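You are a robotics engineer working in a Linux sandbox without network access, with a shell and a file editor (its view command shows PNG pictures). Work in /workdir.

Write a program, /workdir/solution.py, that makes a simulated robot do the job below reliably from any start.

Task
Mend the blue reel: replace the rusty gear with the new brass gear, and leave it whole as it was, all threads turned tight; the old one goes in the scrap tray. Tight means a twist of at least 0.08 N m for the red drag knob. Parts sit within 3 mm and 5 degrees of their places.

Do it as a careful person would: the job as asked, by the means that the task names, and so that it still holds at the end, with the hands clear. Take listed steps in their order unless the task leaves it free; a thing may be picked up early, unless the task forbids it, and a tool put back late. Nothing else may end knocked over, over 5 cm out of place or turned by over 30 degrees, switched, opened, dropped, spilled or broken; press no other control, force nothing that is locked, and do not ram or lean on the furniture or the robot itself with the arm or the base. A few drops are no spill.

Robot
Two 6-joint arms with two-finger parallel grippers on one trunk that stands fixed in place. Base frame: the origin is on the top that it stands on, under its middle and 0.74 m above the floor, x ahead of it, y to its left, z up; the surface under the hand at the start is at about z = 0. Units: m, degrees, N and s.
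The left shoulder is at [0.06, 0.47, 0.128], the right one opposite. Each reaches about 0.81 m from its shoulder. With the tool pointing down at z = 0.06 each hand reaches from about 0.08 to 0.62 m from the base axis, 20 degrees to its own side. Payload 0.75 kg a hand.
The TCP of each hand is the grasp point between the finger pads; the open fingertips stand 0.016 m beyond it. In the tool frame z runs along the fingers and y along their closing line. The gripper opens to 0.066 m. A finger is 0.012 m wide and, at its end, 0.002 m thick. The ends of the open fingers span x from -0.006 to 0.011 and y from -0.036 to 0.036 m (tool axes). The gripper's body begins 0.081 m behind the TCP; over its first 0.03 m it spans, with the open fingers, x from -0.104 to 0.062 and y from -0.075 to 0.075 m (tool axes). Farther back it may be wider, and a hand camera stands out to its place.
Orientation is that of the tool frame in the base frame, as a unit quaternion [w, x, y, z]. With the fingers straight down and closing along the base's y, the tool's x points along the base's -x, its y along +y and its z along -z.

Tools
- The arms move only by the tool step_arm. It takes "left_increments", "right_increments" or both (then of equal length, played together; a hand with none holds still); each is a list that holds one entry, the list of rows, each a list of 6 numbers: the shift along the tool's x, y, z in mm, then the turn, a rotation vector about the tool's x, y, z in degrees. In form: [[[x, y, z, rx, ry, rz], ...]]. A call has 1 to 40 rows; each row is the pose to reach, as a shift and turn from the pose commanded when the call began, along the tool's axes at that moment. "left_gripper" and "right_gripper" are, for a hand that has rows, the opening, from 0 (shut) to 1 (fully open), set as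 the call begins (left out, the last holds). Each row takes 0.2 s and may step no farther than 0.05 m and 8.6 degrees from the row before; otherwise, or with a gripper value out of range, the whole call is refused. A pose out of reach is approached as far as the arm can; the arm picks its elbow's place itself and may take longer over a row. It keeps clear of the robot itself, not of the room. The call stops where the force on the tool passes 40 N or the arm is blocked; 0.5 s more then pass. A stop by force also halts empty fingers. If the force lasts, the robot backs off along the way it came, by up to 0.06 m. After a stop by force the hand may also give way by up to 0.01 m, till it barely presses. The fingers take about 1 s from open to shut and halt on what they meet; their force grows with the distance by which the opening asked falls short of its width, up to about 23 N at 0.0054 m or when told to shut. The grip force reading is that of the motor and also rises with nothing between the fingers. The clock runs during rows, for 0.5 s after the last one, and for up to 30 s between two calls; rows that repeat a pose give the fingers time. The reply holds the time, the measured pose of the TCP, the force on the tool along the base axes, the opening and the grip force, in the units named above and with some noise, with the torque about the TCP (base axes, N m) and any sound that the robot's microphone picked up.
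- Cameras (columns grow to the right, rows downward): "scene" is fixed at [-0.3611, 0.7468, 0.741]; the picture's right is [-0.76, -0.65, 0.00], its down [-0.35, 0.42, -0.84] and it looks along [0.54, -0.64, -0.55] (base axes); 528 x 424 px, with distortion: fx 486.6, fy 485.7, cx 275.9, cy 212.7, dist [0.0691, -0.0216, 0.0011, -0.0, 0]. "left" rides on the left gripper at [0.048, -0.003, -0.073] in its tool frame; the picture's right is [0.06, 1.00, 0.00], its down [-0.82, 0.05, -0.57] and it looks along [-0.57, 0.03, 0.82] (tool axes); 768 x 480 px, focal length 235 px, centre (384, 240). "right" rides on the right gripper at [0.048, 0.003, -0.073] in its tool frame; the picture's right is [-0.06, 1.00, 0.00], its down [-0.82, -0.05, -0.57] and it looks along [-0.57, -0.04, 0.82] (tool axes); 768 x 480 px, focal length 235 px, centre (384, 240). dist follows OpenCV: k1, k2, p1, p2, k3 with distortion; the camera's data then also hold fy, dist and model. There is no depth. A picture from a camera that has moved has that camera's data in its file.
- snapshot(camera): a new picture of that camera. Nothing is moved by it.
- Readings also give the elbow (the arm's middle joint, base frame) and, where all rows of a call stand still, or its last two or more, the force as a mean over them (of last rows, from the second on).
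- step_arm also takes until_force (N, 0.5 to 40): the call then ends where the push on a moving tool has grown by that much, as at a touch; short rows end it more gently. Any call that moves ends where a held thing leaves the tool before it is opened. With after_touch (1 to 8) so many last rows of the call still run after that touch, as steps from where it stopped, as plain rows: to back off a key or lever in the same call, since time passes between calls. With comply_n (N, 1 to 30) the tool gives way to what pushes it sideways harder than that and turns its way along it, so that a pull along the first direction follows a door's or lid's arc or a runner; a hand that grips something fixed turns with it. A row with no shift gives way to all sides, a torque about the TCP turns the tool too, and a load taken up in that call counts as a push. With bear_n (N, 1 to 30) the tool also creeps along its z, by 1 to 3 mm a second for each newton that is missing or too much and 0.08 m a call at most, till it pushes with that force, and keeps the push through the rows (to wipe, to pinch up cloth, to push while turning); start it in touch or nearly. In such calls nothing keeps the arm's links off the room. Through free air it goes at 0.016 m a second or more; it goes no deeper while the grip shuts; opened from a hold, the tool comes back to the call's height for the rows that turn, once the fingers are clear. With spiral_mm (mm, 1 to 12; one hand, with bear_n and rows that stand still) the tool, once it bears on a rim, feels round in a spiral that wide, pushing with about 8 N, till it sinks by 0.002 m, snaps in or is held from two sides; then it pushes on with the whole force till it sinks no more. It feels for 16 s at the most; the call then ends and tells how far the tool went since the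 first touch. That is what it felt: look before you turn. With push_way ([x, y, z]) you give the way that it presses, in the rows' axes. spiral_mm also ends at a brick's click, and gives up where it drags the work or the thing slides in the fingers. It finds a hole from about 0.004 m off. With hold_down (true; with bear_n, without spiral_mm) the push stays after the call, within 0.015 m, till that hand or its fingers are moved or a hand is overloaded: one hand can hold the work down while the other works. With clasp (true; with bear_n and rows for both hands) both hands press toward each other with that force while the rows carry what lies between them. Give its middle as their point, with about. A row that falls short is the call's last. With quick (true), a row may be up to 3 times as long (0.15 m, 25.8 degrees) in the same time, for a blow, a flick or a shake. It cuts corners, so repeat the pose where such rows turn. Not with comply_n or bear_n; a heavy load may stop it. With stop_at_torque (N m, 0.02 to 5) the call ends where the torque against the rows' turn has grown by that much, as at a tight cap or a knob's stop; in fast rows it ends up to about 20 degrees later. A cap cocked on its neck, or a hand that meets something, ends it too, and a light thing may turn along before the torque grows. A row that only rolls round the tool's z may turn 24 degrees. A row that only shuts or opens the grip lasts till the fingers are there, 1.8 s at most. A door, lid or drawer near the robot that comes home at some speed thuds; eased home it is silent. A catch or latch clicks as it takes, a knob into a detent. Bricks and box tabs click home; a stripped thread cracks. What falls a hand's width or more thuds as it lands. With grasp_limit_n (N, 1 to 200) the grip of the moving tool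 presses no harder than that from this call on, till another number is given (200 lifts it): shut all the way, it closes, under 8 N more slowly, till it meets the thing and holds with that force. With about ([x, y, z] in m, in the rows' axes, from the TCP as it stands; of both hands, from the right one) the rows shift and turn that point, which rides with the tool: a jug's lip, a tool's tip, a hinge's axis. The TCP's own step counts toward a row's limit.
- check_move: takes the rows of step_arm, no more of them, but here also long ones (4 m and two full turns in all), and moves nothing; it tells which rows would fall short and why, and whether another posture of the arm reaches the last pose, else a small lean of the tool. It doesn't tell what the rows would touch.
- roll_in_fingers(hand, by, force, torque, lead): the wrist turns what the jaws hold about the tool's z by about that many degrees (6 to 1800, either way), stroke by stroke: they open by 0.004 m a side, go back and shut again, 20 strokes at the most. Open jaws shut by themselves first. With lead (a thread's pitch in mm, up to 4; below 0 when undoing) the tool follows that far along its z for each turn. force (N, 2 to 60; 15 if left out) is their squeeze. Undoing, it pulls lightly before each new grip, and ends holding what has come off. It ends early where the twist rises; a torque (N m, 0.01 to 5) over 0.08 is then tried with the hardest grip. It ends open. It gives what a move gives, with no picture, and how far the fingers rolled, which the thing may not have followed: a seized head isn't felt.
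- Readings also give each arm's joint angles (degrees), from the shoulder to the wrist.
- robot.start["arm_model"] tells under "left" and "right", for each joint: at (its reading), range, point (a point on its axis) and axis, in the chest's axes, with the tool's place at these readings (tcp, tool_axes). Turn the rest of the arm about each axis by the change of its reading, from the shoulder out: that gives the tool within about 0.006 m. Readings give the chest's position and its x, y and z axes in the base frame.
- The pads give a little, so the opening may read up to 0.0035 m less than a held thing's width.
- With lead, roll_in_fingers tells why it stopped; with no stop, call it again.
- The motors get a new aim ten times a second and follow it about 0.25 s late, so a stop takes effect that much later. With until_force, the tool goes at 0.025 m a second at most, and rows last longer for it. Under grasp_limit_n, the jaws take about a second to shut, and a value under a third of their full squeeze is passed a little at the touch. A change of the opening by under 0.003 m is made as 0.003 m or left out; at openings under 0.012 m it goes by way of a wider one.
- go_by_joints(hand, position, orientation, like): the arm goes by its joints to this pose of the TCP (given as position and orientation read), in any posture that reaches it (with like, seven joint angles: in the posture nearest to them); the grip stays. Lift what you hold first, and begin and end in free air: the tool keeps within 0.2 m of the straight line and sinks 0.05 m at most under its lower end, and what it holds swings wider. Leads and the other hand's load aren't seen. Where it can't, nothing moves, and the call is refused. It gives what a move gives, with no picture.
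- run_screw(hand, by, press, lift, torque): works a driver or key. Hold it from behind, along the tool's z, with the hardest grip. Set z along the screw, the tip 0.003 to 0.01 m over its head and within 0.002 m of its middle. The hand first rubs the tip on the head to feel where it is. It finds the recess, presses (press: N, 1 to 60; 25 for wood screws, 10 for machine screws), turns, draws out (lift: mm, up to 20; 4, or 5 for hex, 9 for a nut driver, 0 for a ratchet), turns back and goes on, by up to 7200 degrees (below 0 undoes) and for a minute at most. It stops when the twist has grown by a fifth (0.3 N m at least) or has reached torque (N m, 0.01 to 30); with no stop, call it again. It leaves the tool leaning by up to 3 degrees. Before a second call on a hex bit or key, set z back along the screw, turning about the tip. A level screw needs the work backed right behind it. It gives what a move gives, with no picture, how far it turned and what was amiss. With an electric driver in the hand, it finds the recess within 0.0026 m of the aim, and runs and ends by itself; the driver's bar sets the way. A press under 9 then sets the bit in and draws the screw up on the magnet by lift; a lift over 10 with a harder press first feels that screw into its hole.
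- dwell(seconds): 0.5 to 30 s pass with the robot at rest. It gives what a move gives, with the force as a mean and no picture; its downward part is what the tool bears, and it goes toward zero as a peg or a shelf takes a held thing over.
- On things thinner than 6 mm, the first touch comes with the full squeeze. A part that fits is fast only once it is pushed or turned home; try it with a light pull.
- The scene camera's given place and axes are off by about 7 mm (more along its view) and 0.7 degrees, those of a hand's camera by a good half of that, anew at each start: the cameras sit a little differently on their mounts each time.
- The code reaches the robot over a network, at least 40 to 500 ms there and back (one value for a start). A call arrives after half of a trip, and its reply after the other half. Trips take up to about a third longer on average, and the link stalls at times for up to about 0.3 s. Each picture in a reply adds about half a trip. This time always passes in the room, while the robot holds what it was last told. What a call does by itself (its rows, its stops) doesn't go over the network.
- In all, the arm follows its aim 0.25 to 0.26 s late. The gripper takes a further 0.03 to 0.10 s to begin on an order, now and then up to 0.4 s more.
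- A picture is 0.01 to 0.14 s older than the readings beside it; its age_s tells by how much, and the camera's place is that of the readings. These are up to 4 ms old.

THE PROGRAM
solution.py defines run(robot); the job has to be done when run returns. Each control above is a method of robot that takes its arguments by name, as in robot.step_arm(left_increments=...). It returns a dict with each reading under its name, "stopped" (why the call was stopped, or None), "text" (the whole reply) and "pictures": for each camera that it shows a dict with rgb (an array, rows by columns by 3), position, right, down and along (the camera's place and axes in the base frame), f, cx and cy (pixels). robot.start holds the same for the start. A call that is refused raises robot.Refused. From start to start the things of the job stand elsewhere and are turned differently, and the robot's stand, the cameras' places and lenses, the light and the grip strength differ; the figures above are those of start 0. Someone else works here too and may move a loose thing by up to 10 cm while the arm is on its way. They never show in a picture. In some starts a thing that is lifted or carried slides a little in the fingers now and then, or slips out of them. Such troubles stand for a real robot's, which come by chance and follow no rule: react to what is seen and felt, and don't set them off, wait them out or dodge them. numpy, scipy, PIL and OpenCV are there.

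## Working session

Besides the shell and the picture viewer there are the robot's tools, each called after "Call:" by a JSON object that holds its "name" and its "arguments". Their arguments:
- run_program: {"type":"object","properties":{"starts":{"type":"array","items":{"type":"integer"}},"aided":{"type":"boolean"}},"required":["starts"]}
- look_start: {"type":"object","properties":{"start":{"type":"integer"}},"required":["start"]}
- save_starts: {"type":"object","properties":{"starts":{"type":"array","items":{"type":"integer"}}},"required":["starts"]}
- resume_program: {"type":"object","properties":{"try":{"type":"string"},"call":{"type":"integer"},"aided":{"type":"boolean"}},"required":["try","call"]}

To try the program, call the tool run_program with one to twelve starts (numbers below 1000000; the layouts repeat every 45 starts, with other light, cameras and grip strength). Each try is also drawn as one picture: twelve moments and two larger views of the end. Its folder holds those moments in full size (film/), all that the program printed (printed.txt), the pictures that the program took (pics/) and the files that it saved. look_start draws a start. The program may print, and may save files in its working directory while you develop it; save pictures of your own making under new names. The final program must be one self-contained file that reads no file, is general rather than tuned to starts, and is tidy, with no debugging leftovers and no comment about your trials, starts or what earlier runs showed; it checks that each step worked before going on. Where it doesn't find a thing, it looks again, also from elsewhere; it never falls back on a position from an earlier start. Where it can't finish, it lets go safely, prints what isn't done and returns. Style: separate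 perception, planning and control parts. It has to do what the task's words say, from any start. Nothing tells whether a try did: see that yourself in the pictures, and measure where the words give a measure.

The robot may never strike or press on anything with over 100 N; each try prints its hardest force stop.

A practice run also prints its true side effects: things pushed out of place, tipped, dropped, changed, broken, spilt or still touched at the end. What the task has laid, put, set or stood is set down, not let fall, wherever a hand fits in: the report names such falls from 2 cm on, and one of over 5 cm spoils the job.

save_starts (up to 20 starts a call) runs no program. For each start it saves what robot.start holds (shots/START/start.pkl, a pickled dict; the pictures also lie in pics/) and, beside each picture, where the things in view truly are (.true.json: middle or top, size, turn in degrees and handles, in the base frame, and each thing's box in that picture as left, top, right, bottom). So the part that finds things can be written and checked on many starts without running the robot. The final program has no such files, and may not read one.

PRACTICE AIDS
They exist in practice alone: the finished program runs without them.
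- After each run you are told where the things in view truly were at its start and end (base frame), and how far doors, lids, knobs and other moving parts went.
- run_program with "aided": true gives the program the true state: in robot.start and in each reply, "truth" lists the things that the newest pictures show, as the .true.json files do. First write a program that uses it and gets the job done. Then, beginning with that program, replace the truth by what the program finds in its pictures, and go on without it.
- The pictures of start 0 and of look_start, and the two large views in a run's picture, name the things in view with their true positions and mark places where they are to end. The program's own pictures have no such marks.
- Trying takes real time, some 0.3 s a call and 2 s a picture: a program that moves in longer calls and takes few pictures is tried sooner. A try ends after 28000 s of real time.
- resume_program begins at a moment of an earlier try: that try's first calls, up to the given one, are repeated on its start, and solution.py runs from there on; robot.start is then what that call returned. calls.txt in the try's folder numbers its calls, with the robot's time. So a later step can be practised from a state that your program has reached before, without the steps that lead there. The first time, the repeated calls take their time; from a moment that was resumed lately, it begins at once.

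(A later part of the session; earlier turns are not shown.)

```bash
cd /workdir && for n in 1 3 5 10 13 15 18 25 36 40 43 44; do echo "== $n"; grep -E "errors|knob \[|TOUCH|\] gap" runs/017_start$n/log.txt | sed 's/^\[[0-9]*\] //; s/spread.*\] //' | cut -c1-130 | tr '\n' ';' | sed 's/  */ /g'; echo; done; grep -E "errors" runs/017_start1/log.txt; tail -5 runs/017_start1/log.txt | cut -c1-200; grep -B3 -A6 "stopped" runs/017_start44/log.txt | cut -c1-260 | head -24
```

```text
== 1
move [0.24 0.37 0.3 ] err [ 1.87 -0.11 -1.86 -0.13 -0.02 0.35] F [1.4, 0.6, 4.0] gap 0.066 None 3.3;move [ 0.21 -0.36 0.3 ] err [ 0.49 0.72 -0.85 -0.08 0.07 -0.05] F [12.2, 7.3, 8.0] gap 0.066 None 7.0;move [0.24 0.37 0.22] err [ 0.09 -0.78 -1.26 0.13 -0.05 -0.15] F [0.8, -1.2, 6.3] gap 0.066 None 8.7;move [0.11 0.3 0.22] err [ 0.39 -0.62 0.51 -0.19 -0.04 0.52] F [-1.1, 9.1, -6.1] gap 0.066 None 11.9;move [0.29 0.25 0.26] err [ 0.45 0.33 -0.55 0.15 -0.23 -0.02] F [-8.8, 6.3, -8.9] gap 0.066 None 15.3;move [0.14 0.17 0.24] err [-0.48 -0.37 0.36 -0.04 0.27 -0.17] F [0.6, 10.1, -8.7] gap 0.066 None 20.4;move [0.28 0.13 0.29] err [-0.78 0.09 0. -0.16 0.09 -0. ] F [-8.6, 10.2, -9.5] gap 0.066 None 25.7;move [ 0.1496 -0.0205 0.234 ] err [ 0.44 -0.37 1.29 -0.04 -0.34 0.1 ] F [-2.8, 15.3, -4.5] gap 0.066 None 28.1;move [ 0.1496 -0.0205 0.234 ] err [-0.13 0.28 -3.09 0.25 0.25 0.13] F [1.4, -8.1, 2.5] gap 0.066 None 34.6;move [ 0.1514 -0.0303 0.214 ] err [-1.02 0.07 0.91 0.07 -0.02 0.15] F [-1.0, 14.1, -5.2] gap 0.066 None 38.5;left errors [ 0. 0.07 0.26 -3.53 0.48 -0. -1.8 1.76 -2.11 0.19 -0.72 0.91] 69 table 0.0018221564794677677;left knob [6.3063 4.9227 3.9231] 0.5175995971178491;move [0.336 0.062 0.22 ] err [-2.22 -1.93 -0.52 0.13 0.08 -0.09] F [-10.3, 12.1, -6.7] gap 0.0499 None 43.0;move [0.336 0.062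 0.09 ] err [ 0.23 1.62 -0.8 0.13 0.03 -0.31] F [-1.0, -0.1, 3.7] gap 0.0499 None 46.4;move [0.336 0.062 0.09 ] err [ 0.28 -0.63 0.97 -0.05 -0.25 -0.19] F [-4.7, 8.2, 0.6] gap 0.0499 None 52.0;move [0.336 0.062 0.06 ] err [-1.38 0.3 -1.59 0.12 0.28 0.18] F [-1.7, 5.1, 4.3] gap 0.0499 None 55.5;move [0.3333 0.066 0.018 ] err [-0.46 0.45 1.43 0.41 0.15 -0.38] F [1.0, -2.1, 10.1] gap 0.0501 None 57.4;gap 0.0235;move [0.332 0.0665 0.0794] err [ 0.44 0.66 2.29 -0.27 -0.29 0.02] F [0.8, -0.1, -8.9] gap 0.0232 None 60.7;move [0.332 0.0665 0.0194] err [0.12 0.4 0.03 0.14 0.29 0.04] F [1.9, -2.7, 7.4] gap 0.0232 None 63.1;move [0.332 0.0665 0.2194] err [-2.66 0.55 3.05 -0.2 -0.11 0.14] F [-0.6, -1.4, -7.7] gap 0.0501 None 66.6;move [0.25 0.35 0.28] err [-0.66 -0.78 1.18 -0.27 -0.13 -0.11] F [8.0, -6.4, 5.9] gap 0.0501 None 69.5;move [ 0.21 -0.36 0.29] err [-0.72 -0.01 1.24 0.2 -0.5 0.19] F [7.7, 6.0, 9.2] gap 0.066 None 70.5;move [ 0.13 -0.3 0.28] err [ 0.25 -0.67 0.31 -0.13 -0.16 0.12] F [7.1, 9.5, 9.3] gap 0.066 None 73.0;move [ 0.22 -0.22 0.29] err [-0.73 -1.29 1.41 -0.04 -0.06 -0.01] F [4.6, 8.4, 8.0] gap 0.066 None 76.7;move [ 0.28 -0.28 0.3 ] err [ 0.17 -1.01 -0.72 0.16 0.01 -0.04] F [-9.2, -9.6, -11.1] gap 0.066 None 80.8;move [ 0.27 -0.15 0.31] err [ 1.31 -0.84 0.11 -0.14 -0.12 0.11] F [-8.2, -12.5, -10.1] gap 0.066 None 83.0;move [ 0.12 -0.18 0.27] err [-0.46 0. -0.75 -0.28 0.11 0.16] F [0.5, -1.1, 3.0] gap 0.066 None 89.1;move [ 0.155 -0.05 0.234] err [ 0.58 -0.05 -0.04 0.01 -0.04 -0.14] F [-4.3, -17.7, -8.3] gap 0.066 None 91.1;move [ 0.1484 -0.0793 0.219 ] err [-0.41 -0.47 1.29 0.42 0. -0.25] F [3.5, 17.2, 5.5] gap 0.066 None 95.8;move [ 0.155 -0.05 0.234] err [-0.03 -0.18 -0.8 -0.19 -0.04 -0.11] F [-4.8, -22.0, -11.6] gap 0.066 None 100.5;move [ 0.155 -0.05 0.209] err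 [-0.03 -0.51 -0.06 -0.18 -0.07 0.09] F [4.6, 14.9, 2.9] gap 0.066 None 104.9;right errors [-0. -0.33 -0.01 0.1 1.42 -0. -2. -3.23 -4.93 0.53 1.82 -2.56] 229 table 0.004541724050741673;right knob [-4.5119 1.4746 1.1444] 0.5387210642443114;move [ 0.1505 -0.0485 0.2 ] err [-0.23 -0.71 -0.19 -0.07 -0.11 0.03] F [0.6, 3.3, 7.4] gap 0.0 None 111.6;move [ 0.1505 -0.0485 0.189 ] err [-0.58 0.79 5.22 0.62 -0.13 0.04] F [3.5, 13.7, 23.1] gap 0.0 None 113.1;TOUCH tip z err mm 0.2155457187030252;move [ 0.1505 -0.0485 0.23 ] err [ 0.29 -0.52 -1.02 0.19 -0.04 -0.08] F [-4.9, -19.4, -10.5] gap 0.0 None 114.6;move [ 0.1505 -0.0485 0.25 ] err [ 0.1 -1.46 -0.56 0.03 -0. -0.01] F [-4.7, -20.5, -11.8] gap 0.0 None 116.8;move [ 0.1505 -0.0485 0.22 ] err [ 0.21 -1.06 1.36 -0.15 0.02 -0.08] F [4.4, 21.9, 7.6] gap 0.0 None 119.0;move [ 0.1505 -0.0485 0.25 ] err [ 0.47 -0.63 -0.97 -0.18 0.03 -0.03] F [-4.6, -20.8, -11.7] gap 0.0 None 120.2;
== 3
move [0.24 0.37 0.3 ] err [ 1.44 -0.34 -0.28 0.08 -0.13 0.2 ] F [9.0, -6.9, 5.2] gap 0.066 None 3.3;move [ 0.21 -0.36 0.3 ] err [ 0.37 1.43 -0.01 0.07 -0.24 -0.04] F [9.4, 8.5, 7.9] gap 0.066 None 7.1;move [0.24 0.37 0.22] err [ 1.59 0.45 -0.11 0.06 -0.06 -0.11] F [1.8, 1.1, 6.2] gap 0.066 None 8.6;move [0.11 0.3 0.22] err [ 0.03 -1. -0.48 0.16 0.01 0.07] F [-0.3, 9.0, -6.4] gap 0.066 None 11.8;move [0.29 0.25 0.26] err [ 0.33 -0.48 -0.2 0.23 -0.26 -0. ] F [-9.8, 5.9, -7.6] gap 0.066 None 15.1;move [0.14 0.17 0.24] err [-0.24 -0.55 -0.02 0.24 -0.01 -0.1 ] F [-0.3, 10.2, -7.2] gap 0.066 None 20.1;move [0.28 0.13 0.29] err [-0.83 0.48 0.07 -0.06 -0.01 -0.05] F [-7.9, 10.4, -9.3] gap 0.066 None 25.3;move [0.1491 0.0294 0.234 ] err [ 0.77 1.07 -0.89 0.15 -0.16 -0.02] F [0.6, -1.0, 6.2] gap 0.066 None 27.8;move [0.1491 0.0294 0.234 ] err [-0.65 -0.47 -0.07 0.18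 0.16 -0.11] F [-1.3, 4.9, -0.7] gap 0.066 None 34.2;move [0.151 0.0196 0.214 ] err [-0.42 0.46 0.85 0.1 -0.14 -0.25] F [-1.8, 12.3, -5.4] gap 0.066 None 38.0;left errors [ 0. -0.27 -0.35 1.78 0.36 0. -3.69 -0.39 1.48 -0.19 1.33 -1.34] 49 table 0.005881072137830493;left knob [-5.8286 -2.9067 1.8697] 0.5282549252480306;move [0.229 0.393 0.22 ] err [-0.24 -0.42 1.14 -0.15 -0.28 -0.38] F [5.6, -3.1, 2.1] gap 0.0501 None 44.1;move [0.229 0.393 0.09 ] err [-0.38 0.6 -1.67 0.06 0.11 -0.11] F [0.2, -2.1, 7.4] gap 0.0501 None 47.3;move [0.229 0.393 0.09 ] err [ 1.16 -0.51 2.62 -0.28 -0.33 0.19] F [3.8, -1.1, -3.3] gap 0.0501 None 53.0;move [0.229 0.393 0.06 ] err [-0.89 0.02 -1.44 0.15 0.11 -0.13] F [0.4, 0.5, 7.1] gap 0.0501 None 56.5;move [0.229 0.393 0.018] err [-0.5 -0.57 0.06 0.09 0.36 -0.17] F [-3.0, 0.8, 17.4] gap 0.0501 None 58.3;gap 0.0229;move [0.229 0.3925 0.0783] err [ 0.25 -1.45 -0.89 -0.06 -0.12 -0.28] F [0.7, -0.9, -8.9] gap 0.0229 None 61.5;move [0.229 0.3925 0.0183] err [-1.46 0.35 -0.11 0.02 0.12 0.27] F [-0.3, 0.6, 13.3] gap 0.0229 None 63.6;move [0.229 0.3925 0.2183] err [-0.3 1.5 2.3 -0.26 -0.67 -0.1 ] F [-0.4, -0.7, -7.0] gap 0.0499 None 67.1;move [0.25 0.35 0.28] err [-0.93 0.45 -0.55 0.07 0.1 -0.09] F [-5.6, 4.4, -8.8] gap 0.0499 None 68.5;move [ 0.21 -0.36 0.29] err [-0.43 -0.27 2.5 0.3 -0.45 -0.03] F [5.0, 4.4, 8.6] gap 0.066 None 69.5;move [ 0.13 -0.3 0.28] err [ 0.17 -0.52 -0.16 -0.05 -0.1 0.09] F [6.7, 8.1, 9.7] gap 0.066 None 71.7;move [ 0.22 -0.22 0.29] err [-1.09 -0.75 2.21 0.28 -0.17 -0.06] F [3.6, 10.6, 9.7] gap 0.066 None 75.3;move [ 0.28 -0.28 0.3 ] err [-0.09 0.85 -1.42 0.04 0.4 0.02] F [-9.5, -8.5, -12.7] gap 0.066 None 79.3;move [ 0.27 -0.15 0.31] err [-0.62 -1.32 1.73 -0.39 -0.06 0.08] F [-9.2, -12.5, -11.3] gap 0.066 None 81.5;move [ 0.12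 -0.18 0.27] err [-1.12 0.22 -1.78 -0.36 0.17 0.1 ] F [1.8, 1.7, 7.1] gap 0.066 None 87.5;move [0.155 0. 0.234] err [-1.32 -1.42 -1.34 -0.03 0.24 0.12] F [-6.3, -25.3, -13.2] gap 0.066 None 89.7;move [ 0.1491 -0.0294 0.219 ] err [ 0.07 -0.7 2.28 0.35 0.07 -0.18] F [3.0, 19.3, 6.2] gap 0.066 None 94.4;move [0.155 0. 0.234] err [ 0.14 -0.35 0.22 0.16 0.1 -0.09] F [-6.2, -31.4, -16.5] gap 0.066 None 99.0;move [0.155 0. 0.209] err [-0.11 -0.03 -0.44 -0.07 -0.21 0.24] F [7.5, 28.2, 9.3] gap 0.066 None 103.4;right errors [ 0. -0.15 0.3 -3.48 -0.44 -0. 1.1 3.4 4.01 0.02 1.55 -1.87] 214 table 0.0028198801417232042;right knob [ 9.3116 -4.4072 3.8394] 0.5553584957893208;move [ 0.1643 -0.0044 0.2 ] err [-0.5 0.31 -0.32 -0.14 -0.19 -0.18] F [5.8, 26.9, 9.0] gap 0.0 None 108.4;move [ 0.1643 -0.0044 0.189 ] err [-0.77 -0.54 7.98 0.99 -0.18 -0.16] F [3.7, 23.3, 12.6] gap 0.0 None 109.8;TOUCH tip z err mm 2.983242734488023;move [ 0.1643 -0.0044 0.23 ] err [-0.39 -1.43 -0.77 -0.09 -0.04 0.22] F [-5.9, -24.0, -12.0] gap 0.0 None 111.4;move [ 0.1643 -0.0044 0.25 ] err [-0.33 -1.7 -0.99 -0.08 -0.05 0.05] F [-5.5, -26.6, -14.0] gap 0.0 None 113.6;move [ 0.1643 -0.0044 0.22 ] err [ 0.35 1.19 0.1 -0.26 -0.02 0.19] F [5.9, 28.1, 10.9] gap 0.0 None 115.7;move [ 0.1643 -0.0044 0.25 ] err [ 0.45 0.89 -0.92 0.04 -0.16 -0.15] F [-5.5, -26.9, -15.1] gap 0.0 None 116.9;
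== 5
move [0.24 0.37 0.3 ] err [ 1.29 0.43 -0.58 0.25 0.17 0.22] F [0.2, 2.8, 1.4] gap 0.066 None 3.2;move [ 0.21 -0.36 0.3 ] err [ 0.6 0.33 -0.03 -0.16 -0.07 -0.17] F [10.4, 7.9, 7.2] gap 0.066 None 6.8;move [0.24 0.37 0.22] err [-0.14 -1.16 0.23 0.15 0.02 -0.25] F [2.3, 1.1, 5.3] gap 0.066 None 8.2;move [0.11 0.3 0.22] err [-0.46 -1.87 -0.53 -0. -0.19 0.05] F [-0.5, 10.4, -6.2] gap 0.066 None 11.5;move [0.29 0.25 0.26] err [ 0.94 0.13 0.67 0.25 -0.01 0.15] F [-9.8, 5.8, -7.5] gap 0.066 None 14.7;move [0.14 0.17 0.24] err [-0.51 -0.29 1.36 -0.28 0.03 0.03] F [0.1, 10.3, -7.0] gap 0.066 None 19.6;move [0.28 0.13 0.29] err [-0.62 1.17 1.37 -0.11 0.03 -0.11] F [-8.8, 10.6, -9.0] gap 0.066 None 24.8;move [ 0.1496 -0.0205 0.234 ] err [ 1.2 0.29 1.56 -0.12 -0.31 -0.01] F [-2.2, 15.2, -5.1] gap 0.066 None 27.2;move [ 0.1496 -0.0205 0.234 ] err [ 0.73 -0.79 -0.17 -0.08 0.06 0.06] F [-0.9, 1.4, 3.2] gap 0.066 None 33.6;move [ 0.1514 -0.0303 0.214 ] err [ 0.03 0.68 1.61 -0.09 -0.11 0.19] F [-1.3, 14.6, -5.5] gap 0.066 None 37.3;left errors [-0. 0.4 0.41 0.87 0.38 0. -0.36 0.56 4.48 -0.51 0.11 -0.2 ] 122 table -0.004463538341168263;left knob [-6.4079 -0.54 -1.215 ] 0.5274177037664468;move [0.159 0.289 0.22 ] err [ 1.02 -1.41 1.02 -0.16 -0.13 -0.04] F [3.6, -9.5, 4.6] gap 0.0499 None 43.1;move [0.159 0.289 0.09 ] err [-0.11 0.59 -0.45 0.09 0.06 -0.1 ] F [-0.6, 0.2, 6.4] gap 0.0499 None 46.3;move [0.159 0.289 0.09 ] err [ 0.12 -1.34 1.15 -0.13 -0.13 0.24] F [1.1, -0.2, -5.4] gap 0.0499 None 51.9;move [0.159 0.289 0.06 ] err [ 0.41 0.76 -1. 0.11 0.2 0.02] F [-1.5, -0.5, 7.2] gap 0.0499 None 55.2;move [0.159 0.289 0.018] err [-0.18 -0.08 0.97 0.07 0.17 0.02] F [-2.8, -0.3, 14.5] gap 0.0499 None 57.0;gap 0.0238;move [0.1588 0.289 0.0791] err [-0.52 0.55 -0.62 -0.17 -0.13 -0.1 ] F [2.8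, -1.8, -9.6] gap 0.0238 None 60.0;move [0.1588 0.289 0.0191] err [-1.3 2.04 -0.22 0.13 0.07 -0.32] F [-2.1, -0.1, 16.5] gap 0.0238 None 62.1;move [0.1588 0.289 0.2191] err [ 0.32 -0.69 1.81 -0.2 0.06 -0.18] F [2.6, -2.4, -7.8] gap 0.0499 None 65.5;move [0.25 0.35 0.28] err [ 1.17 0.06 0.42 0.04 -0.15 0.04] F [-7.7, 3.3, -8.8] gap 0.0499 None 67.7;move [ 0.21 -0.36 0.29] err [-1.02 -0.01 0.82 0.24 -0.19 0.18] F [8.7, 5.2, 9.8] gap 0.066 None 68.7;move [ 0.13 -0.3 0.28] err [ 1.05 1.28 -1.72 0.2 -0.07 0.15] F [7.2, 9.0, 9.2] gap 0.066 None 70.9;move [ 0.22 -0.22 0.29] err [-1.63 -0.67 1.18 0.47 -0.19 -0.05] F [5.0, 10.3, 9.0] gap 0.066 None 74.4;move [ 0.28 -0.28 0.3 ] err [ 0.55 0.01 -0.56 0.05 0.01 -0.11] F [-7.3, -8.4, -10.5] gap 0.066 None 78.5;move [ 0.27 -0.15 0.31] err [ 0.61 0.07 -0.39 -0.05 -0.24 -0.05] F [-8.3, -11.9, -9.9] gap 0.066 None 80.7;move [ 0.12 -0.18 0.27] err [-1.64 0.26 -0.21 -0.01 0.15 0.06] F [0.7, 0.5, 5.6] gap 0.066 None 86.7;move [ 0.155 -0.05 0.234] err [-1.85 -1.16 0.67 0.05 -0.09 0.31] F [-4.7, -18.2, -8.4] gap 0.066 None 88.6;move [ 0.1484 -0.0793 0.219 ] err [ 0.85 -1.23 1.14 -0. -0.07 -0.15] F [3.5, 17.2, 5.8] gap 0.066 None 93.2;move [ 0.155 -0.05 0.234] err [-0.69 0.73 0.25 0.2 -0.13 -0.11] F [-4.5, -21.9, -11.1] gap 0.066 None 97.7;move [ 0.155 -0.05 0.209] err [-0.96 -0.11 0.22 0.14 -0.04 0.51] F [4.5, 21.6, 7.1] gap 0.066 None 102.1;right errors [ 0. -0.01 -0.24 0.96 -0.5 0. 1.62 -1.84 -3.51 0.11 -0.42 0.81] 187 table 0.0012441560673133079;right knob [0.7299 2.0109 1.4738] 0.5552213051660413;move [ 0.1557 -0.048 0.2 ] err [ 0.33 -1.11 -0.16 -0.03 0.14 -0.05] F [0.7, 2.8, 7.0] gap 0.0 None 107.6;move [ 0.1557 -0.048 0.189 ] err [ 1.09 0.51 5.09 0.46 -0.48 0.04] F [2.7, 6.7, 19.0] gap 0.0 None 109.0;TOUCH tip z err mm 0.08608082417221885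;move [ 0.1557 -0.048 0.23 ] err [-0.53 0.38 0.84 0.04 -0.04 0.14] F [-4.4, -18.8, -9.7] gap 0.0 None 110.3;move [ 0.1557 -0.048 0.25 ] err [-0.65 -2.65 -5.92 -0.47 0.09 0.05] F [-4.0, -16.0, -11.0] gap 0.0 None 112.6;move [ 0.1557 -0.048 0.22 ] err [-0.28 -0.52 -1.07 -0.14 0.01 0.08] F [4.6, 21.1, 6.7] gap 0.0 None 114.4;move [ 0.1557 -0.048 0.25 ] err [ 0.31 1.6 -2.59 -0.17 0.03 0.05] F [-3.9, -18.9, -11.1] gap 0.0 None 115.5;
== 10
move [0.24 0.37 0.3 ] err [ 1.05 0.94 -0.09 0.13 0.11 0.26] F [1.3, 1.3, 4.3] gap 0.0659 None 3.5;move [ 0.21 -0.36 0.3 ] err [ 1.73 1.26 -0.31 0.17 0.13 0.1 ] F [1.4, -1.0, 4.6] gap 0.0659 None 7.4;move [0.24 0.37 0.22] err [ 0.01 0.03 -1.17 -0.16 0.03 -0.04] F [2.6, 0.7, 7.8] gap 0.0659 None 9.0;move [0.11 0.3 0.22] err [ 1.63 -1.49 -0.08 -0.04 -0.09 0.34] F [-0.4, 12.0, -8.2] gap 0.0659 None 12.6;move [0.29 0.25 0.26] err [-0.84 -0.52 -1.54 -0.04 0.01 -0.02] F [-11.9, 7.9, -10.3] gap 0.0659 None 16.2;move [0.14 0.17 0.24] err [-0.1 0.13 0.76 -0.25 0.1 -0.11] F [-0.7, 8.7, -4.8] gap 0.0659 None 21.8;move [0.28 0.13 0.29] err [-1.63 0.87 -0.11 0.11 0.01 0.15] F [-10.0, 12.3, -12.6] gap 0.0659 None 27.4;move [ 0.1501 -0.0704 0.234 ] err [ 1.4 3.75 0.99 -0.07 0.09 0.17] F [-3.1, 20.8, -7.5] gap 0.0659 None 30.4;move [ 0.1501 -0.0704 0.234 ] err [-0.4 -0.31 1.84 -0.15 0.03 0.16] F [1.8, -0.3, 4.0] gap 0.0659 None 37.2;move [ 0.1517 -0.0803 0.214 ] err [-0.67 0.81 1.81 -0.08 -0.08 -0.22] F [-1.4, 12.5, -2.8] gap 0.0659 None 41.5;left errors [-0. -0.37 0.04 -2.98 1.38 -0. -1.37 -0.32 6.11 -0.06 -0.67 0.43] 99 table 0.002159618881178116;left knob [2.3582 3.3678 3.6436] 0.5239986460236895;move [0.138 0.251 0.22 ] err [-1.35 1.34 2.31 -0.28 -0.16 -0.16] F [1.1, -11.9, 5.3] gap 0.05 None 47.3;move [0.138 0.251 0.094] err [0.33 0.41 0.42 0.02 0.31 0.48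] F [0.7, 0.7, 9.2] gap 0.05 None 50.7;move [0.138 0.251 0.094] err [ 0.14 0.57 -0.72 0.04 -0.19 -0.35] F [2.4, -0.3, 0.6] gap 0.05 None 56.7;move [0.138 0.251 0.064] err [ 1. 0.38 -1.05 0.14 -0.11 0.18] F [1.6, 1.3, 7.7] gap 0.05 None 60.5;move [0.1364 0.2556 0.022 ] err [-0.22 0.71 1.17 0.02 0.06 -0.38] F [-1.1, 3.4, 18.4] gap 0.05 None 62.7;gap 0.0227;move [0.1364 0.256 0.0835] err [ 0.31 0.14 1.77 -0.21 -0.24 -0.06] F [1.2, -2.9, -12.8] gap 0.0227 None 66.7;move [0.1364 0.256 0.0235] err [-0.2 -0.83 0.05 0.12 -0.05 0.06] F [1.1, -1.2, 10.4] gap 0.0227 None 69.7;move [0.1364 0.256 0.2235] err [-1.07 2.31 -1.23 -0.46 -0.12 0.03] F [-1.8, -3.9, -9.2] gap 0.0497 None 73.5;move [0.25 0.35 0.28] err [ 0.69 0.09 -0.64 -0.07 -0.12 0.14] F [-9.1, 4.4, -12.0] gap 0.0497 None 76.5;move [ 0.21 -0.36 0.29] err [ 0.8 1.67 -0.16 -0.09 0.05 0.12] F [10.5, 8.1, 8.5] gap 0.0659 None 77.7;move [ 0.13 -0.3 0.28] err [-0.13 -0.6 -0.57 -0.2 0.23 0.01] F [7.0, 7.1, 7.5] gap 0.0659 None 80.2;move [ 0.22 -0.22 0.29] err [-1.38 -1.25 1.47 0.07 -0.03 0.04] F [3.0, 8.2, 5.7] gap 0.0659 None 84.2;move [ 0.28 -0.28 0.3 ] err [ 0.6 -0.25 -0.43 -0.05 0.22 -0.03] F [-8.8, -8.2, -11.7] gap 0.0659 None 88.6;move [ 0.27 -0.15 0.31] err [-0.13 -0.81 -2.18 -0.15 -0.19 0.06] F [-9.5, -12.6, -10.5] gap 0.0659 None 91.2;move [ 0.12 -0.18 0.27] err [-0.05 -0.12 -1.08 -0.25 0.05 -0.09] F [0.5, -0.2, 3.0] gap 0.0659 None 97.6;move [ 0.155 -0.1 0.234] err [-1. 1.22 -0.52 0.06 -0.12 -0.06] F [-5.2, -13.7, -6.8] gap 0.0659 None 100.0;move [ 0.1475 -0.1291 0.219 ] err [ 0.16 -0.64 1.91 0.07 0.03 0.04] F [1.9, 15.1, 5.3] gap 0.0659 None 105.0;move [ 0.155 -0.1 0.234] err [ 0.38 -0.8 0.6 -0.1 -0.16 -0.03] F [-3.4, -17.2, -9.4] gap 0.0659 None 110.0;move [ 0.155 -0.1 0.209] err [ 1.34 -0.41 0.3 0.18 -0.04 -0.09] F [5.9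, 15.7, 3.0] gap 0.0659 None 114.8;right errors [-0. -0.03 -0.33 0.98 1.36 -0. -4.5 -1.82 -8.57 -0.14 1.53 -2.15] 203 table 0.0044710281499947034;right knob [-5.5721 1.6038 2.2525] 0.5511306749633551;move [ 0.1494 -0.0984 0.2 ] err [ 0.27 -1.02 0.89 0.12 -0.05 -0.03] F [1.4, 0.9, 6.7] gap 0.0 None 121.4;move [ 0.1494 -0.0984 0.189 ] err [ 0.47 0.12 5.99 0.52 -0.15 -0.09] F [2.2, 4.7, 20.8] gap 0.0 None 123.0;TOUCH tip z err mm 0.9911250869726884;move [ 0.1494 -0.0984 0.23 ] err [ 0.13 -0.43 -1.06 0.02 0.01 -0.1 ] F [-3.5, -13.7, -8.6] gap 0.0 None 124.8;move [ 0.1494 -0.0984 0.25 ] err [ 0.79 0.5 -0.63 -0.2 0.14 -0.07] F [-2.8, -15.5, -8.3] gap 0.0 None 127.4;move [ 0.1494 -0.0984 0.22 ] err [ 0.74 -0.12 1.39 0.02 -0.02 0.03] F [4.6, 17.5, 5.6] gap 0.0 None 129.8;move [ 0.1494 -0.0984 0.25 ] err [-0.78 0.03 0.45 -0.09 -0. 0.25] F [-1.9, -15.5, -10.5] gap 0.0 None 131.2;
< truncated lines 10-21 >
...0.11 0.04] F [4.5, -8.0, 0.1] gap 0.0499 None 56.9;move [ 0.308 -0.01 0.06 ] err [-0.1 0.7 -0.4 0.06 -0.11 -0.15] F [-2.7, 4.7, 3.3] gap 0.0499 None 60.8;move [ 0.3058 -0.0057 0.018 ] err [ 0.56 0.43 1.91 0. -0.12 0.2 ] F [1.5, -2.5, 5.6] gap 0.0499 None 63.1;gap 0.0234;move [ 0.3063 -0.0049 0.0797] err [-0.1 0.48 2.02 -0.06 -0.19 -0.05] F [1.8, 0.0, -8.7] gap 0.0234 None 67.2;move [ 0.3063 -0.0049 0.0197] err [-0.19 -0.01 1.13 -0.02 -0.2 -0.17] F [0.3, -2.3, 6.8] gap 0.0234 None 70.4;move [ 0.3063 -0.0049 0.2197] err [ 0.94 -0.3 1.49 -0.27 -0.22 0.08] F [-9.1, 18.1, -7.8] gap 0.0502 None 74.3;move [0.25 0.35 0.28] err [-0.57 0.21 0.47 0.22 0.04 -0.26] F [8.6, -7.2, 6.1] gap 0.0502 None 77.9;move [ 0.21 -0.36 0.29] err [-0.37 -0.05 0.04 0.07 -0.3 0.07] F [7.2, 5.6, 9.0] gap 0.0659 None 79.2;move [ 0.13 -0.3 0.28] err [-0.4 -0.04 -0.3 -0.02 -0.05 -0.09] F [7.5, 9.3, 9.5] gap 0.0659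 None 81.9;move [ 0.22 -0.22 0.29] err [-0.44 -2.21 1.66 0.19 -0.22 -0.1 ] F [5.1, 10.4, 10.1] gap 0.0659 None 86.0;move [ 0.28 -0.28 0.3 ] err [ 0.19 -0.19 -0.34 0.01 0.08 -0.04] F [-7.9, -9.2, -12.3] gap 0.0659 None 90.5;move [ 0.27 -0.15 0.31] err [ 1.49 -1.23 -0.01 -0.06 -0.18 -0.02] F [-9.3, -11.7, -10.0] gap 0.0659 None 93.2;move [ 0.12 -0.18 0.27] err [ 0.79 -0.37 -1.19 -0.14 0.14 0.25] F [0.8, 1.9, 6.3] gap 0.0659 None 99.7;move [ 0.155 -0.05 0.234] err [ 0.41 -0.14 0.54 -0.04 -0.02 0.08] F [-4.8, -17.9, -8.1] gap 0.0659 None 102.2;move [ 0.1484 -0.0793 0.219 ] err [-0.51 -0.08 2.25 0.09 -0.32 0.26] F [2.2, 16.7, 5.1] gap 0.0659 None 107.3;move [ 0.155 -0.05 0.234] err [-0.25 0.05 0.8 0.07 -0.18 0.13] F [-3.9, -22.0, -12.1] gap 0.0659 None 112.4;move [ 0.155 -0.05 0.209] err [-0.41 -0.17 0.47 -0.13 -0.17 0.1 ] F [5.0, 17.8, 4.5] gap 0.0659 None 117.3;right errors [-0. 0.2 -0.31 0.19 -0.92 -0. -3.07 -0.86 0.72 0.6 1.1 -1.88] 192 table 0.0008017023769868226;right knob [4.9585 1.1475 2.5627] 0.565223456983908;move [ 0.16 -0.0489 0.2 ] err [ 0.27 -0.56 0.2 0.02 -0.01 0.1 ] F [0.0, 2.8, 6.9] gap 0.0 None 123.7;move [ 0.16 -0.0489 0.189 ] err [ 0.52 0.03 6.07 0.64 -0.05 -0.06] F [1.0, 8.4, 21.0] gap 0.0 None 125.3;TOUCH tip z err mm 1.0714662942398756;move [ 0.16 -0.0489 0.23 ] err [ 0.17 0.09 0.34 -0.08 -0.09 0.16] F [-3.5, -18.5, -10.3] gap 0.0 None 127.2;move [ 0.16 -0.0489 0.25 ] err [-1.09 -2. -5.43 -0.32 0.07 0.2 ] F [-3.1, -15.0, -12.3] gap 0.0 None 129.9;move [ 0.16 -0.0489 0.22 ] err [ 0.21 0.36 -1.27 0.1 -0.01 0.01] F [4.9, 22.6, 7.9] gap 0.0 None 132.3;move [ 0.16 -0.0489 0.25 ] err [ 0.37 0.7 -0.24 0.09 -0.02 -0.16] F [-5.1, -19.6, -11.2] gap 0.0 None 133.7;
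== 43
move [0.24 0.37 0.3 ] err [ 0.19 0.57 -1.23 -0.08 -0.08 0.37] F [0.0, 1.4, 3.4] gap 0.0661 None 3.2;move [ 0.21 -0.36 0.3 ] err [ 0.37 0.13 -1.02 0.17 -0.11 0.24] F [9.9, 5.8, 6.2] gap 0.0661 None 6.8;move [0.24 0.37 0.22] err [-1.43 -1.41 -0.77 -0.07 0.06 -0.41] F [-0.1, 0.6, 7.2] gap 0.0661 None 8.2;move [0.11 0.3 0.22] err [-0.34 0.16 0.03 0.07 0.02 0.21] F [-1.2, 10.4, -6.2] gap 0.0661 None 11.4;move [0.29 0.25 0.26] err [ 1.07 1. -0.36 -0.21 -0.05 -0.27] F [-10.1, 6.8, -8.7] gap 0.0661 None 14.6;move [0.14 0.17 0.24] err [-0.43 0.25 0.62 -0.06 0.01 0.06] F [-1.1, 10.5, -8.0] gap 0.0661 None 19.8;move [0.28 0.13 0.29] err [-1.58 0.91 1.11 -0.16 -0.01 0.03] F [-8.8, 11.4, -10.7] gap 0.0661 None 24.9;move [ 0.1496 -0.0205 0.234 ] err [ 1.51 1.49 2.61 -0.07 -0.11 -0.14] F [-2.1, 15.9, -6.5] gap 0.0661 None 27.3;move [ 0.1496 -0.0205 0.234 ] err [-1.06 -0.05 -0.25 -0.01 0.05 0.1 ] F [-1.7, 9.4, -3.1] gap 0.0661 None 33.6;move [ 0.1514 -0.0303 0.214 ] err [-0.33 0.81 0.72 0.09 -0.03 0.06] F [-3.0, 17.8, -7.1] gap 0.0661 None 37.4;left errors [-0. 0.16 -0.09 -0.04 0.24 -0. 3.76 -1.49 -2.08 -0.26 -0.83 1.21] 79 table -0.0018042402343220955;left knob [-0.6804 -0.4662 2.1907] 0.5180524635431701;move [0.128 0.089 0.22 ] err [-1.24 -0.93 1.56 -0.14 -0.03 -0.13] F [1.8, -15.7, 5.2] gap 0.05 None 41.5;move [0.128 0.089 0.089] err [ 0.89 0.19 -0.19 0.11 -0.07 0.11] F [-0.4, -1.1, 6.6] gap 0.05 None 44.7;move [0.128 0.089 0.089] err [ 0.49 -0.26 0.21 -0.06 -0.01 0.31] F [1.1, -0.2, -3.0] gap 0.05 None 50.3;move [0.128 0.089 0.059] err [-0.22 0.27 0.31 0.01 0.08 0.13] F [0.0, 1.4, 4.9] gap 0.05 None 53.6;move [0.1271 0.0938 0.017 ] err [-0.26 -0.77 5.66 -0.32 -0.05 -0.25] F [-0.9, 6.8, 24.9] gap 0.0497 None 55.4;gap 0.0231;move [0.1241 0.0914 0.0828] err [-0.04 0.46 0.69 -0.22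 -0.17 0.12] F [0.1, -0.9, -10.3] gap 0.0231 None 58.5;move [0.1241 0.0914 0.0228] err [-0.88 0.88 0.44 0.02 -0.11 0.1 ] F [-0.9, -1.5, 7.1] gap 0.0231 None 60.8;move [0.1241 0.0914 0.2228] err [-0.91 3.16 3.84 -0.18 -0.03 0.11] F [-0.2, -3.6, -9.0] gap 0.05 None 64.2;move [0.25 0.35 0.28] err [ 2.19 -1. -0.77 0.08 -0.13 -0.36] F [-7.9, 3.5, -10.0] gap 0.05 None 67.4;move [ 0.21 -0.36 0.29] err [-1.2 -0.8 0.93 0.19 -0.34 -0.15] F [7.4, 4.0, 8.2] gap 0.0661 None 68.4;move [ 0.13 -0.3 0.28] err [-1. -0.47 1.14 -0.05 -0.08 0.06] F [5.3, 6.3, 7.6] gap 0.0661 None 70.6;move [ 0.22 -0.22 0.29] err [-0.21 -0.78 2.96 0.38 -0.23 -0.01] F [3.5, 9.2, 8.2] gap 0.0661 None 74.2;move [ 0.28 -0.28 0.3 ] err [ 0.46 0.57 -0.52 -0.1 0.28 0.16] F [-8.0, -7.4, -10.0] gap 0.0661 None 78.1;move [ 0.27 -0.15 0.31] err [-1.79 0.09 -0.86 0.05 0. 0.4 ] F [-8.5, -10.6, -8.9] gap 0.0661 None 80.2;move [ 0.12 -0.18 0.27] err [-0.27 -0.35 -1.72 -0.29 0.22 0.3 ] F [0.7, 1.3, 4.9] gap 0.0661 None 86.4;move [ 0.155 -0.05 0.234] err [ 0.28 -1.42 1.41 -0.12 0.11 0.13] F [-4.4, -16.8, -6.7] gap 0.0661 None 88.3;move [ 0.1484 -0.0793 0.219 ] err [-1.07 -0.17 3.17 0.31 0.1 0.24] F [2.5, 15.8, 5.6] gap 0.0661 None 92.9;move [ 0.155 -0.05 0.234] err [-0.3 0.41 0.09 -0.05 -0.07 0.02] F [-3.1, -17.3, -9.6] gap 0.0661 None 97.4;move [ 0.155 -0.05 0.209] err [-0.32 0.78 1.42 0.05 0.08 0. ] F [4.3, 19.2, 7.1] gap 0.0661 None 101.8;right errors [-0. -0.02 0.2 4.31 -0.7 -0. -4.74 0.86 -1.27 -0.13 2.96 -4.57] 213 table 0.0014292130322580048;right knob [-7.993 8.0571 -2.2905] 0.5320220727867524;move [ 0.147 -0.0419 0.2 ] err [-0.63 0.13 -1.52 -0.38 0.08 0.12] F [-1.5, -15.2, -4.6] gap 0.0 None 109.2;move [ 0.147 -0.0419 0.189 ] err [ 0.18 -0.63 1.45 -0.22 -0.06 0.06] F [2.3, 19.0, 6.3] gap 0.0 None 110.6;TOUCH tip z err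 mm -3.545306237006496;move [ 0.147 -0.0419 0.23 ] err [ 1.01 -0.38 0.22 0.03 -0.09 0.14] F [-3.2, -17.5, -8.9] gap 0.0 None 112.0;move [ 0.147 -0.0419 0.25 ] err [-1. -1.68 -2.73 -0.03 -0.17 0.17] F [-3.1, -18.3, -10.9] gap 0.0 None 114.2;move [ 0.147 -0.0419 0.22 ] err [-0.56 -0.27 2.21 0.29 -0.16 0.06] F [3.4, 16.9, 5.3] gap 0.0 None 116.2;move [ 0.147 -0.0419 0.25 ] err [-0.1 1.12 -2.35 0.13 -0.04 -0.03] F [-3.1, -18.0, -10.1] gap 0.0 None 117.4;
== 44
move [0.24 0.37 0.3 ] err [ 1.82 -2.84 -1.28 -0.18 0.18 -0.09] F [9.7, -6.9, 6.7] gap 0.066 None 3.6;move [ 0.21 -0.36 0.3 ] err [ 1.45 0.9 0.48 0.01 -0.06 -0.08] F [8.0, 8.2, 6.6] gap 0.066 None 7.6;move [0.24 0.37 0.22] err [ 0.82 -0.75 -1.06 0.08 0.06 -0.07] F [10.8, -7.7, 5.2] gap 0.066 None 9.2;move [0.11 0.3 0.22] err [ 0.92 -1.67 -0.04 0.26 0.06 -0.02] F [-0.7, 10.5, -7.1] gap 0.066 None 12.6;move [0.29 0.25 0.26] err [ 0.07 -0.52 -0.44 0.18 0.02 0.15] F [-10.6, 6.8, -9.5] gap 0.066 None 16.1;move [0.14 0.17 0.24] err [ 0.85 0.53 -0.84 0.13 0.21 0.01] F [0.3, 10.1, -7.2] gap 0.066 None 21.4;move [0.28 0.13 0.29] err [-2.28 0.29 -0.91 0.04 0.03 0.22] F [-7.9, 11.6, -11.1] gap 0.066 None 26.9;move [0.1491 0.0294 0.234 ] err [ 1.06 -0.14 0.8 0.2 0.01 -0.04] F [1.3, -1.4, 6.7] gap 0.066 None 29.5;move [0.1491 0.0294 0.234 ] err [-2.34 1.51 3.05 -0.52 0.07 -0.35] F [1.5, -9.2, -0.8] gap 0.066 None 36.2;move [0.151 0.0196 0.214 ] err [-0.31 1.45 0.31 0.22 0.02 0.16] F [-2.3, 13.6, -6.1] gap 0.066 None 40.2;left errors [-0. 0.33 -0.52 -2.13 -2.29 -0. 0.06 -0.49 -0.83 0.54 -0.44 0.28] 105 table -0.00010210948677955654;left knob [15.0003 2.7655 1.7509] 0.5333997450437006;move [0.246 0.261 0.22 ] err [-0.99 0.75 2. -0.26 -0.3 -0.19] F [5.5, -9.9, 5.4] gap 0.0499 None 45.4;move [0.246 0.261 0.09 ] err [-0.84 0.28 -0.31 0.23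 0.14 -0.17] F [-0.9, -2.5, 7.5] gap 0.0499 None 48.9;move [0.246 0.261 0.09 ] err [ 0.93 0.5 -0.03 -0.19 -0.04 0.16] F [1.7, -2.1, -4.6] gap 0.0499 None 54.7;move [0.246 0.261 0.06 ] err [-0.93 0.56 -1.51 0.23 0.13 -0.09] F [1.0, -0.2, 6.1] gap 0.0499 None 58.5;move [0.2428 0.2646 0.018 ] err [-0.8 -0.13 5.47 -0.09 -0.12 -0.47] F [-3.7, 5.9, 1.8] gap 0.0499 stopped in row 5 (left hand): ;gap 0.0;move [0.2418 0.2639 0.0845] err [-0.1 1.45 0.07 0.18 -0.15 0.16] F [1.7, -1.0, -10.6] gap 0.0 None 65.1;move [0.2418 0.2639 0.0245] err [-0.49 0.39 -1. -0.04 0.14 -0.47] F [-1.6, -0.9, 12.6] gap 0.0 None 67.8;move [0.2418 0.2639 0.2245] err [-1.42 0.43 -0.19 0.06 -0.16 0.14] F [2.7, 0.1, -9.2] gap 0.0506 None 71.9;move [0.25 0.35 0.28] err [ 0.72 -0.51 -2.87 0.24 0.17 -0.34] F [-7.4, 3.1, -11.1] gap 0.0506 None 74.2;move [ 0.21 -0.36 0.29] err [ 0.81 -0.16 0.77 -0.05 -0.23 -0.3 ] F [5.1, 4.2, 8.7] gap 0.066 None 75.4;move [ 0.13 -0.3 0.28] err [ 0.92 1.09 -0.24 -0.16 0.2 -0.08] F [6.7, 7.5, 7.1] gap 0.066 None 77.8;move [ 0.22 -0.22 0.29] err [ 0.26 -0.19 0.73 -0.03 -0.09 -0.33] F [4.5, 9.2, 8.2] gap 0.066 None 81.7;move [ 0.28 -0.28 0.3 ] err [ 2.02 -0.3 -1.52 -0.22 0.28 -0.53] F [-6.5, -7.4, -10.5] gap 0.066 None 85.9;move [ 0.27 -0.15 0.31] err [ 1.01 1.6 -1.56 -0.29 0.44 -0.19] F [-8.4, -10.9, -10.7] gap 0.066 None 88.4;move [ 0.12 -0.18 0.27] err [ 1.9 0.98 -3.89 -0.68 0.67 -0.22] F [-0.4, -2.5, 0.4] gap 0.066 None 94.7;move [0.155 0. 0.234] err [ 0.52 -0.76 -3.02 -0.23 0.42 -0.18] F [-5.3, -22.2, -11.2] gap 0.066 None 97.1;move [ 0.1491 -0.0294 0.219 ] err [ 2.25 -0.19 0.22 0.19 0.43 -0.39] F [2.1, 17.3, 5.2] gap 0.066 None 102.0;move [0.155 0. 0.234] err [ 3.1 2.24 -2.78 -0.08 0.27 -0.2 ] F [-5.3, -28.2, -14.5] gap 0.066 None 106.8;move [0.155 0. 0.209] err [ 3.07 0.25 -1.6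 -0.34 0.26 0.15] F [7.3, 24.8, 7.5] gap 0.066 None 111.5;right errors [ -0. -0.15 -0.15 -1.31 -1.4 0. 5.84 -2.35 -14.41 -0.12 -2.07 2.95] 278 table 0.00533052911863365;right knob [ 8.3558 -1.7874 2.4053] 0.5273532736374954;move [ 0.1634 -0.0018 0.2 ] err [ 4.1 0.3 -1.02 0.04 0.28 -0.01] F [4.7, 24.4, 6.5] gap 0.0 None 118.6;move [ 0.1634 -0.0018 0.189 ] err [ 3.64 -0.51 6.18 0.54 -0.05 0.01] F [6.3, 20.4, 12.0] gap 0.0 None 120.2;TOUCH tip z err mm 1.176571625456313;move [ 0.1634 -0.0018 0.23 ] err [ 2.67 1.14 -3.41 -0.1 0.53 -0.14] F [-3.7, -22.8, -10.5] gap 0.0 None 121.8;move [ 0.1634 -0.0018 0.25 ] err [ 0.71 -1.48 -1.86 -0.14 0.2 -0.16] F [-5.0, -23.7, -11.3] gap 0.0 None 124.5;move [ 0.1634 -0.0018 0.22 ] err [ 0.95 0.83 -0.03 -0.08 0.2 -0.18] F [5.4, 26.3, 9.1] gap 0.0 None 126.8;move [ 0.1634 -0.0018 0.25 ] err [ 1.48 -0.59 -0.44 -0.04 -0.11 -0.11] F [-3.9, -24.2, -12.7] gap 0.0 None 128.1;
[85] left errors [ 0.    0.07  0.26 -3.53  0.48 -0.   -1.8   1.76 -2.11  0.19 -0.72  0.91] spread [0.01 0.14 0.19 0.02 0.12 0.01 0.22 0.39 0.49 0.04 0.03 0.03] 69 table 0.0018221564794677677
[225] right errors [-0.   -0.33 -0.01  0.1   1.42 -0.   -2.   -3.23 -4.93  0.53  1.82 -2.56] spread [0.01 0.07 0.1  0.03 0.08 0.01 0.12 0.2  0.23 0.02 0.02 0.03] 229 table 0.004541724050741673
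[243] move [ 0.1505 -0.0485  0.23  ] err [ 0.29 -0.52 -1.02  0.19 -0.04 -0.08] F [-4.9, -19.4, -10.5] gap 0.0 None 114.6
[245] stop stopped in row 3 (right hand): the force on the tool changed by as much as was asked; the commanded pose now lies on the row's line, as far along as the tool got [ 0.151  -0.0492  0.2268]
[246] move [ 0.1505 -0.0485  0.25  ] err [ 0.1  -1.46 -0.56  0.03 -0.   -0.01] F [-4.7, -20.5, -11.8] gap 0.0 None 116.8
[250] move [ 0.1505 -0.0485  0.22  ] err [ 0.21 -1.06  1.36 -0.15  0.02 -0.08] F [4.4, 21.9, 7.6] gap 0.0 None 119.0
[252] move [ 0.1505 -0.0485  0.25  ] err [ 0.47 -0.63 -0.97 -0.18  0.03 -0.03] F [-4.6, -20.8, -11.7] gap 0.0 None 120.2
[98] move [0.246 0.261 0.09 ] err [-0.84  0.28 -0.31  0.23  0.14 -0.17] F [-0.9, -2.5, 7.5] gap 0.0499 None 48.9
[108] move [0.246 0.261 0.09 ] err [ 0.93  0.5  -0.03 -0.19 -0.04  0.16] F [1.7, -2.1, -4.6] gap 0.0499 None 54.7
[117] move [0.246 0.261 0.06 ] err [-0.93  0.56 -1.51  0.23  0.13 -0.09] F [1.0, -0.2, 6.1] gap 0.0499 None 58.5
[123] move [0.2428 0.2646 0.018 ] err [-0.8  -0.13  5.47 -0.09 -0.12 -0.47] F [-3.7, 5.9, 1.8] gap 0.0499 stopped in row 5 (left hand): the force on the tool passed its limit at 53 N (the readings are from after the stop); the commanded pose is now the measure
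[130] gap 0.0
[135] move [0.2418 0.2639 0.0845] err [-0.1   1.45  0.07  0.18 -0.15  0.16] F [1.7, -1.0, -10.6] gap 0.0 None 65.1
[139] [('brass gear', [0.241, 0.249, 0.006], [0.024, 0.024, 0.011], 159.0, 0, [0.0, 0.011])]
[142] move [0.2418 0.2639 0.0245] err [-0.49  0.39 -1.   -0.04  0.14 -0.47] F [-1.6, -0.9, 12.6] gap 0.0 None 67.8
[154] move [0.2418 0.2639 0.2245] err [-1.42  0.43 -0.19  0.06 -0.16  0.14] F [2.7, 0.1, -9.2] gap 0.0506 None 71.9
[157] move [0.25 0.35 0.28] err [ 0.72 -0.51 -2.87  0.24  0.17 -0.34] F [-7.4, 3.1, -11.1] gap 0.0506 None 74.2
--
[245] move [ 0.1634 -0.0018  0.189 ] err [ 3.64 -0.51  6.18  0.54 -0.05  0.01] F [6.3, 20.4, 12.0] gap 0.0 None 120.2
[245] TOUCH tip z err mm 1.176571625456313
[251] move [ 0.1634 -0.0018  0.23  ] err [ 2.67  1.14 -3.41 -0.1   0.53 -0.14] F [-3.7, -22.8, -10.5] gap 0.0 None 121.8
[254] stop stopped in row 2 (right hand): the force on the tool changed by as much as was asked; the commanded pose now lies on the row's line, as far along as the tool got [ 0.168  -0.0004  0.2247]
[256] move [ 0.1634 -0.0018  0.25  ] err [ 0.71 -1.48 -1.86 -0.14  0.2  -0.16] F [-5.0, -23.7, -11.3] gap 0.0 None 124.5
[260] move [ 0.1634 -0.0018  0.22  ] err [ 0.95  0.83 -0.03 -0.08  0.2  -0.18] F [5.4, 26.3, 9.1] gap 0.0 None 126.8
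[262] move [ 0.1634 -0.0018  0.25  ] err [ 1.48 -0.59 -0.44 -0.04 -0.11 -0.11] F [-3.9, -24.2, -12.7] gap 0.0 None 128.1
```

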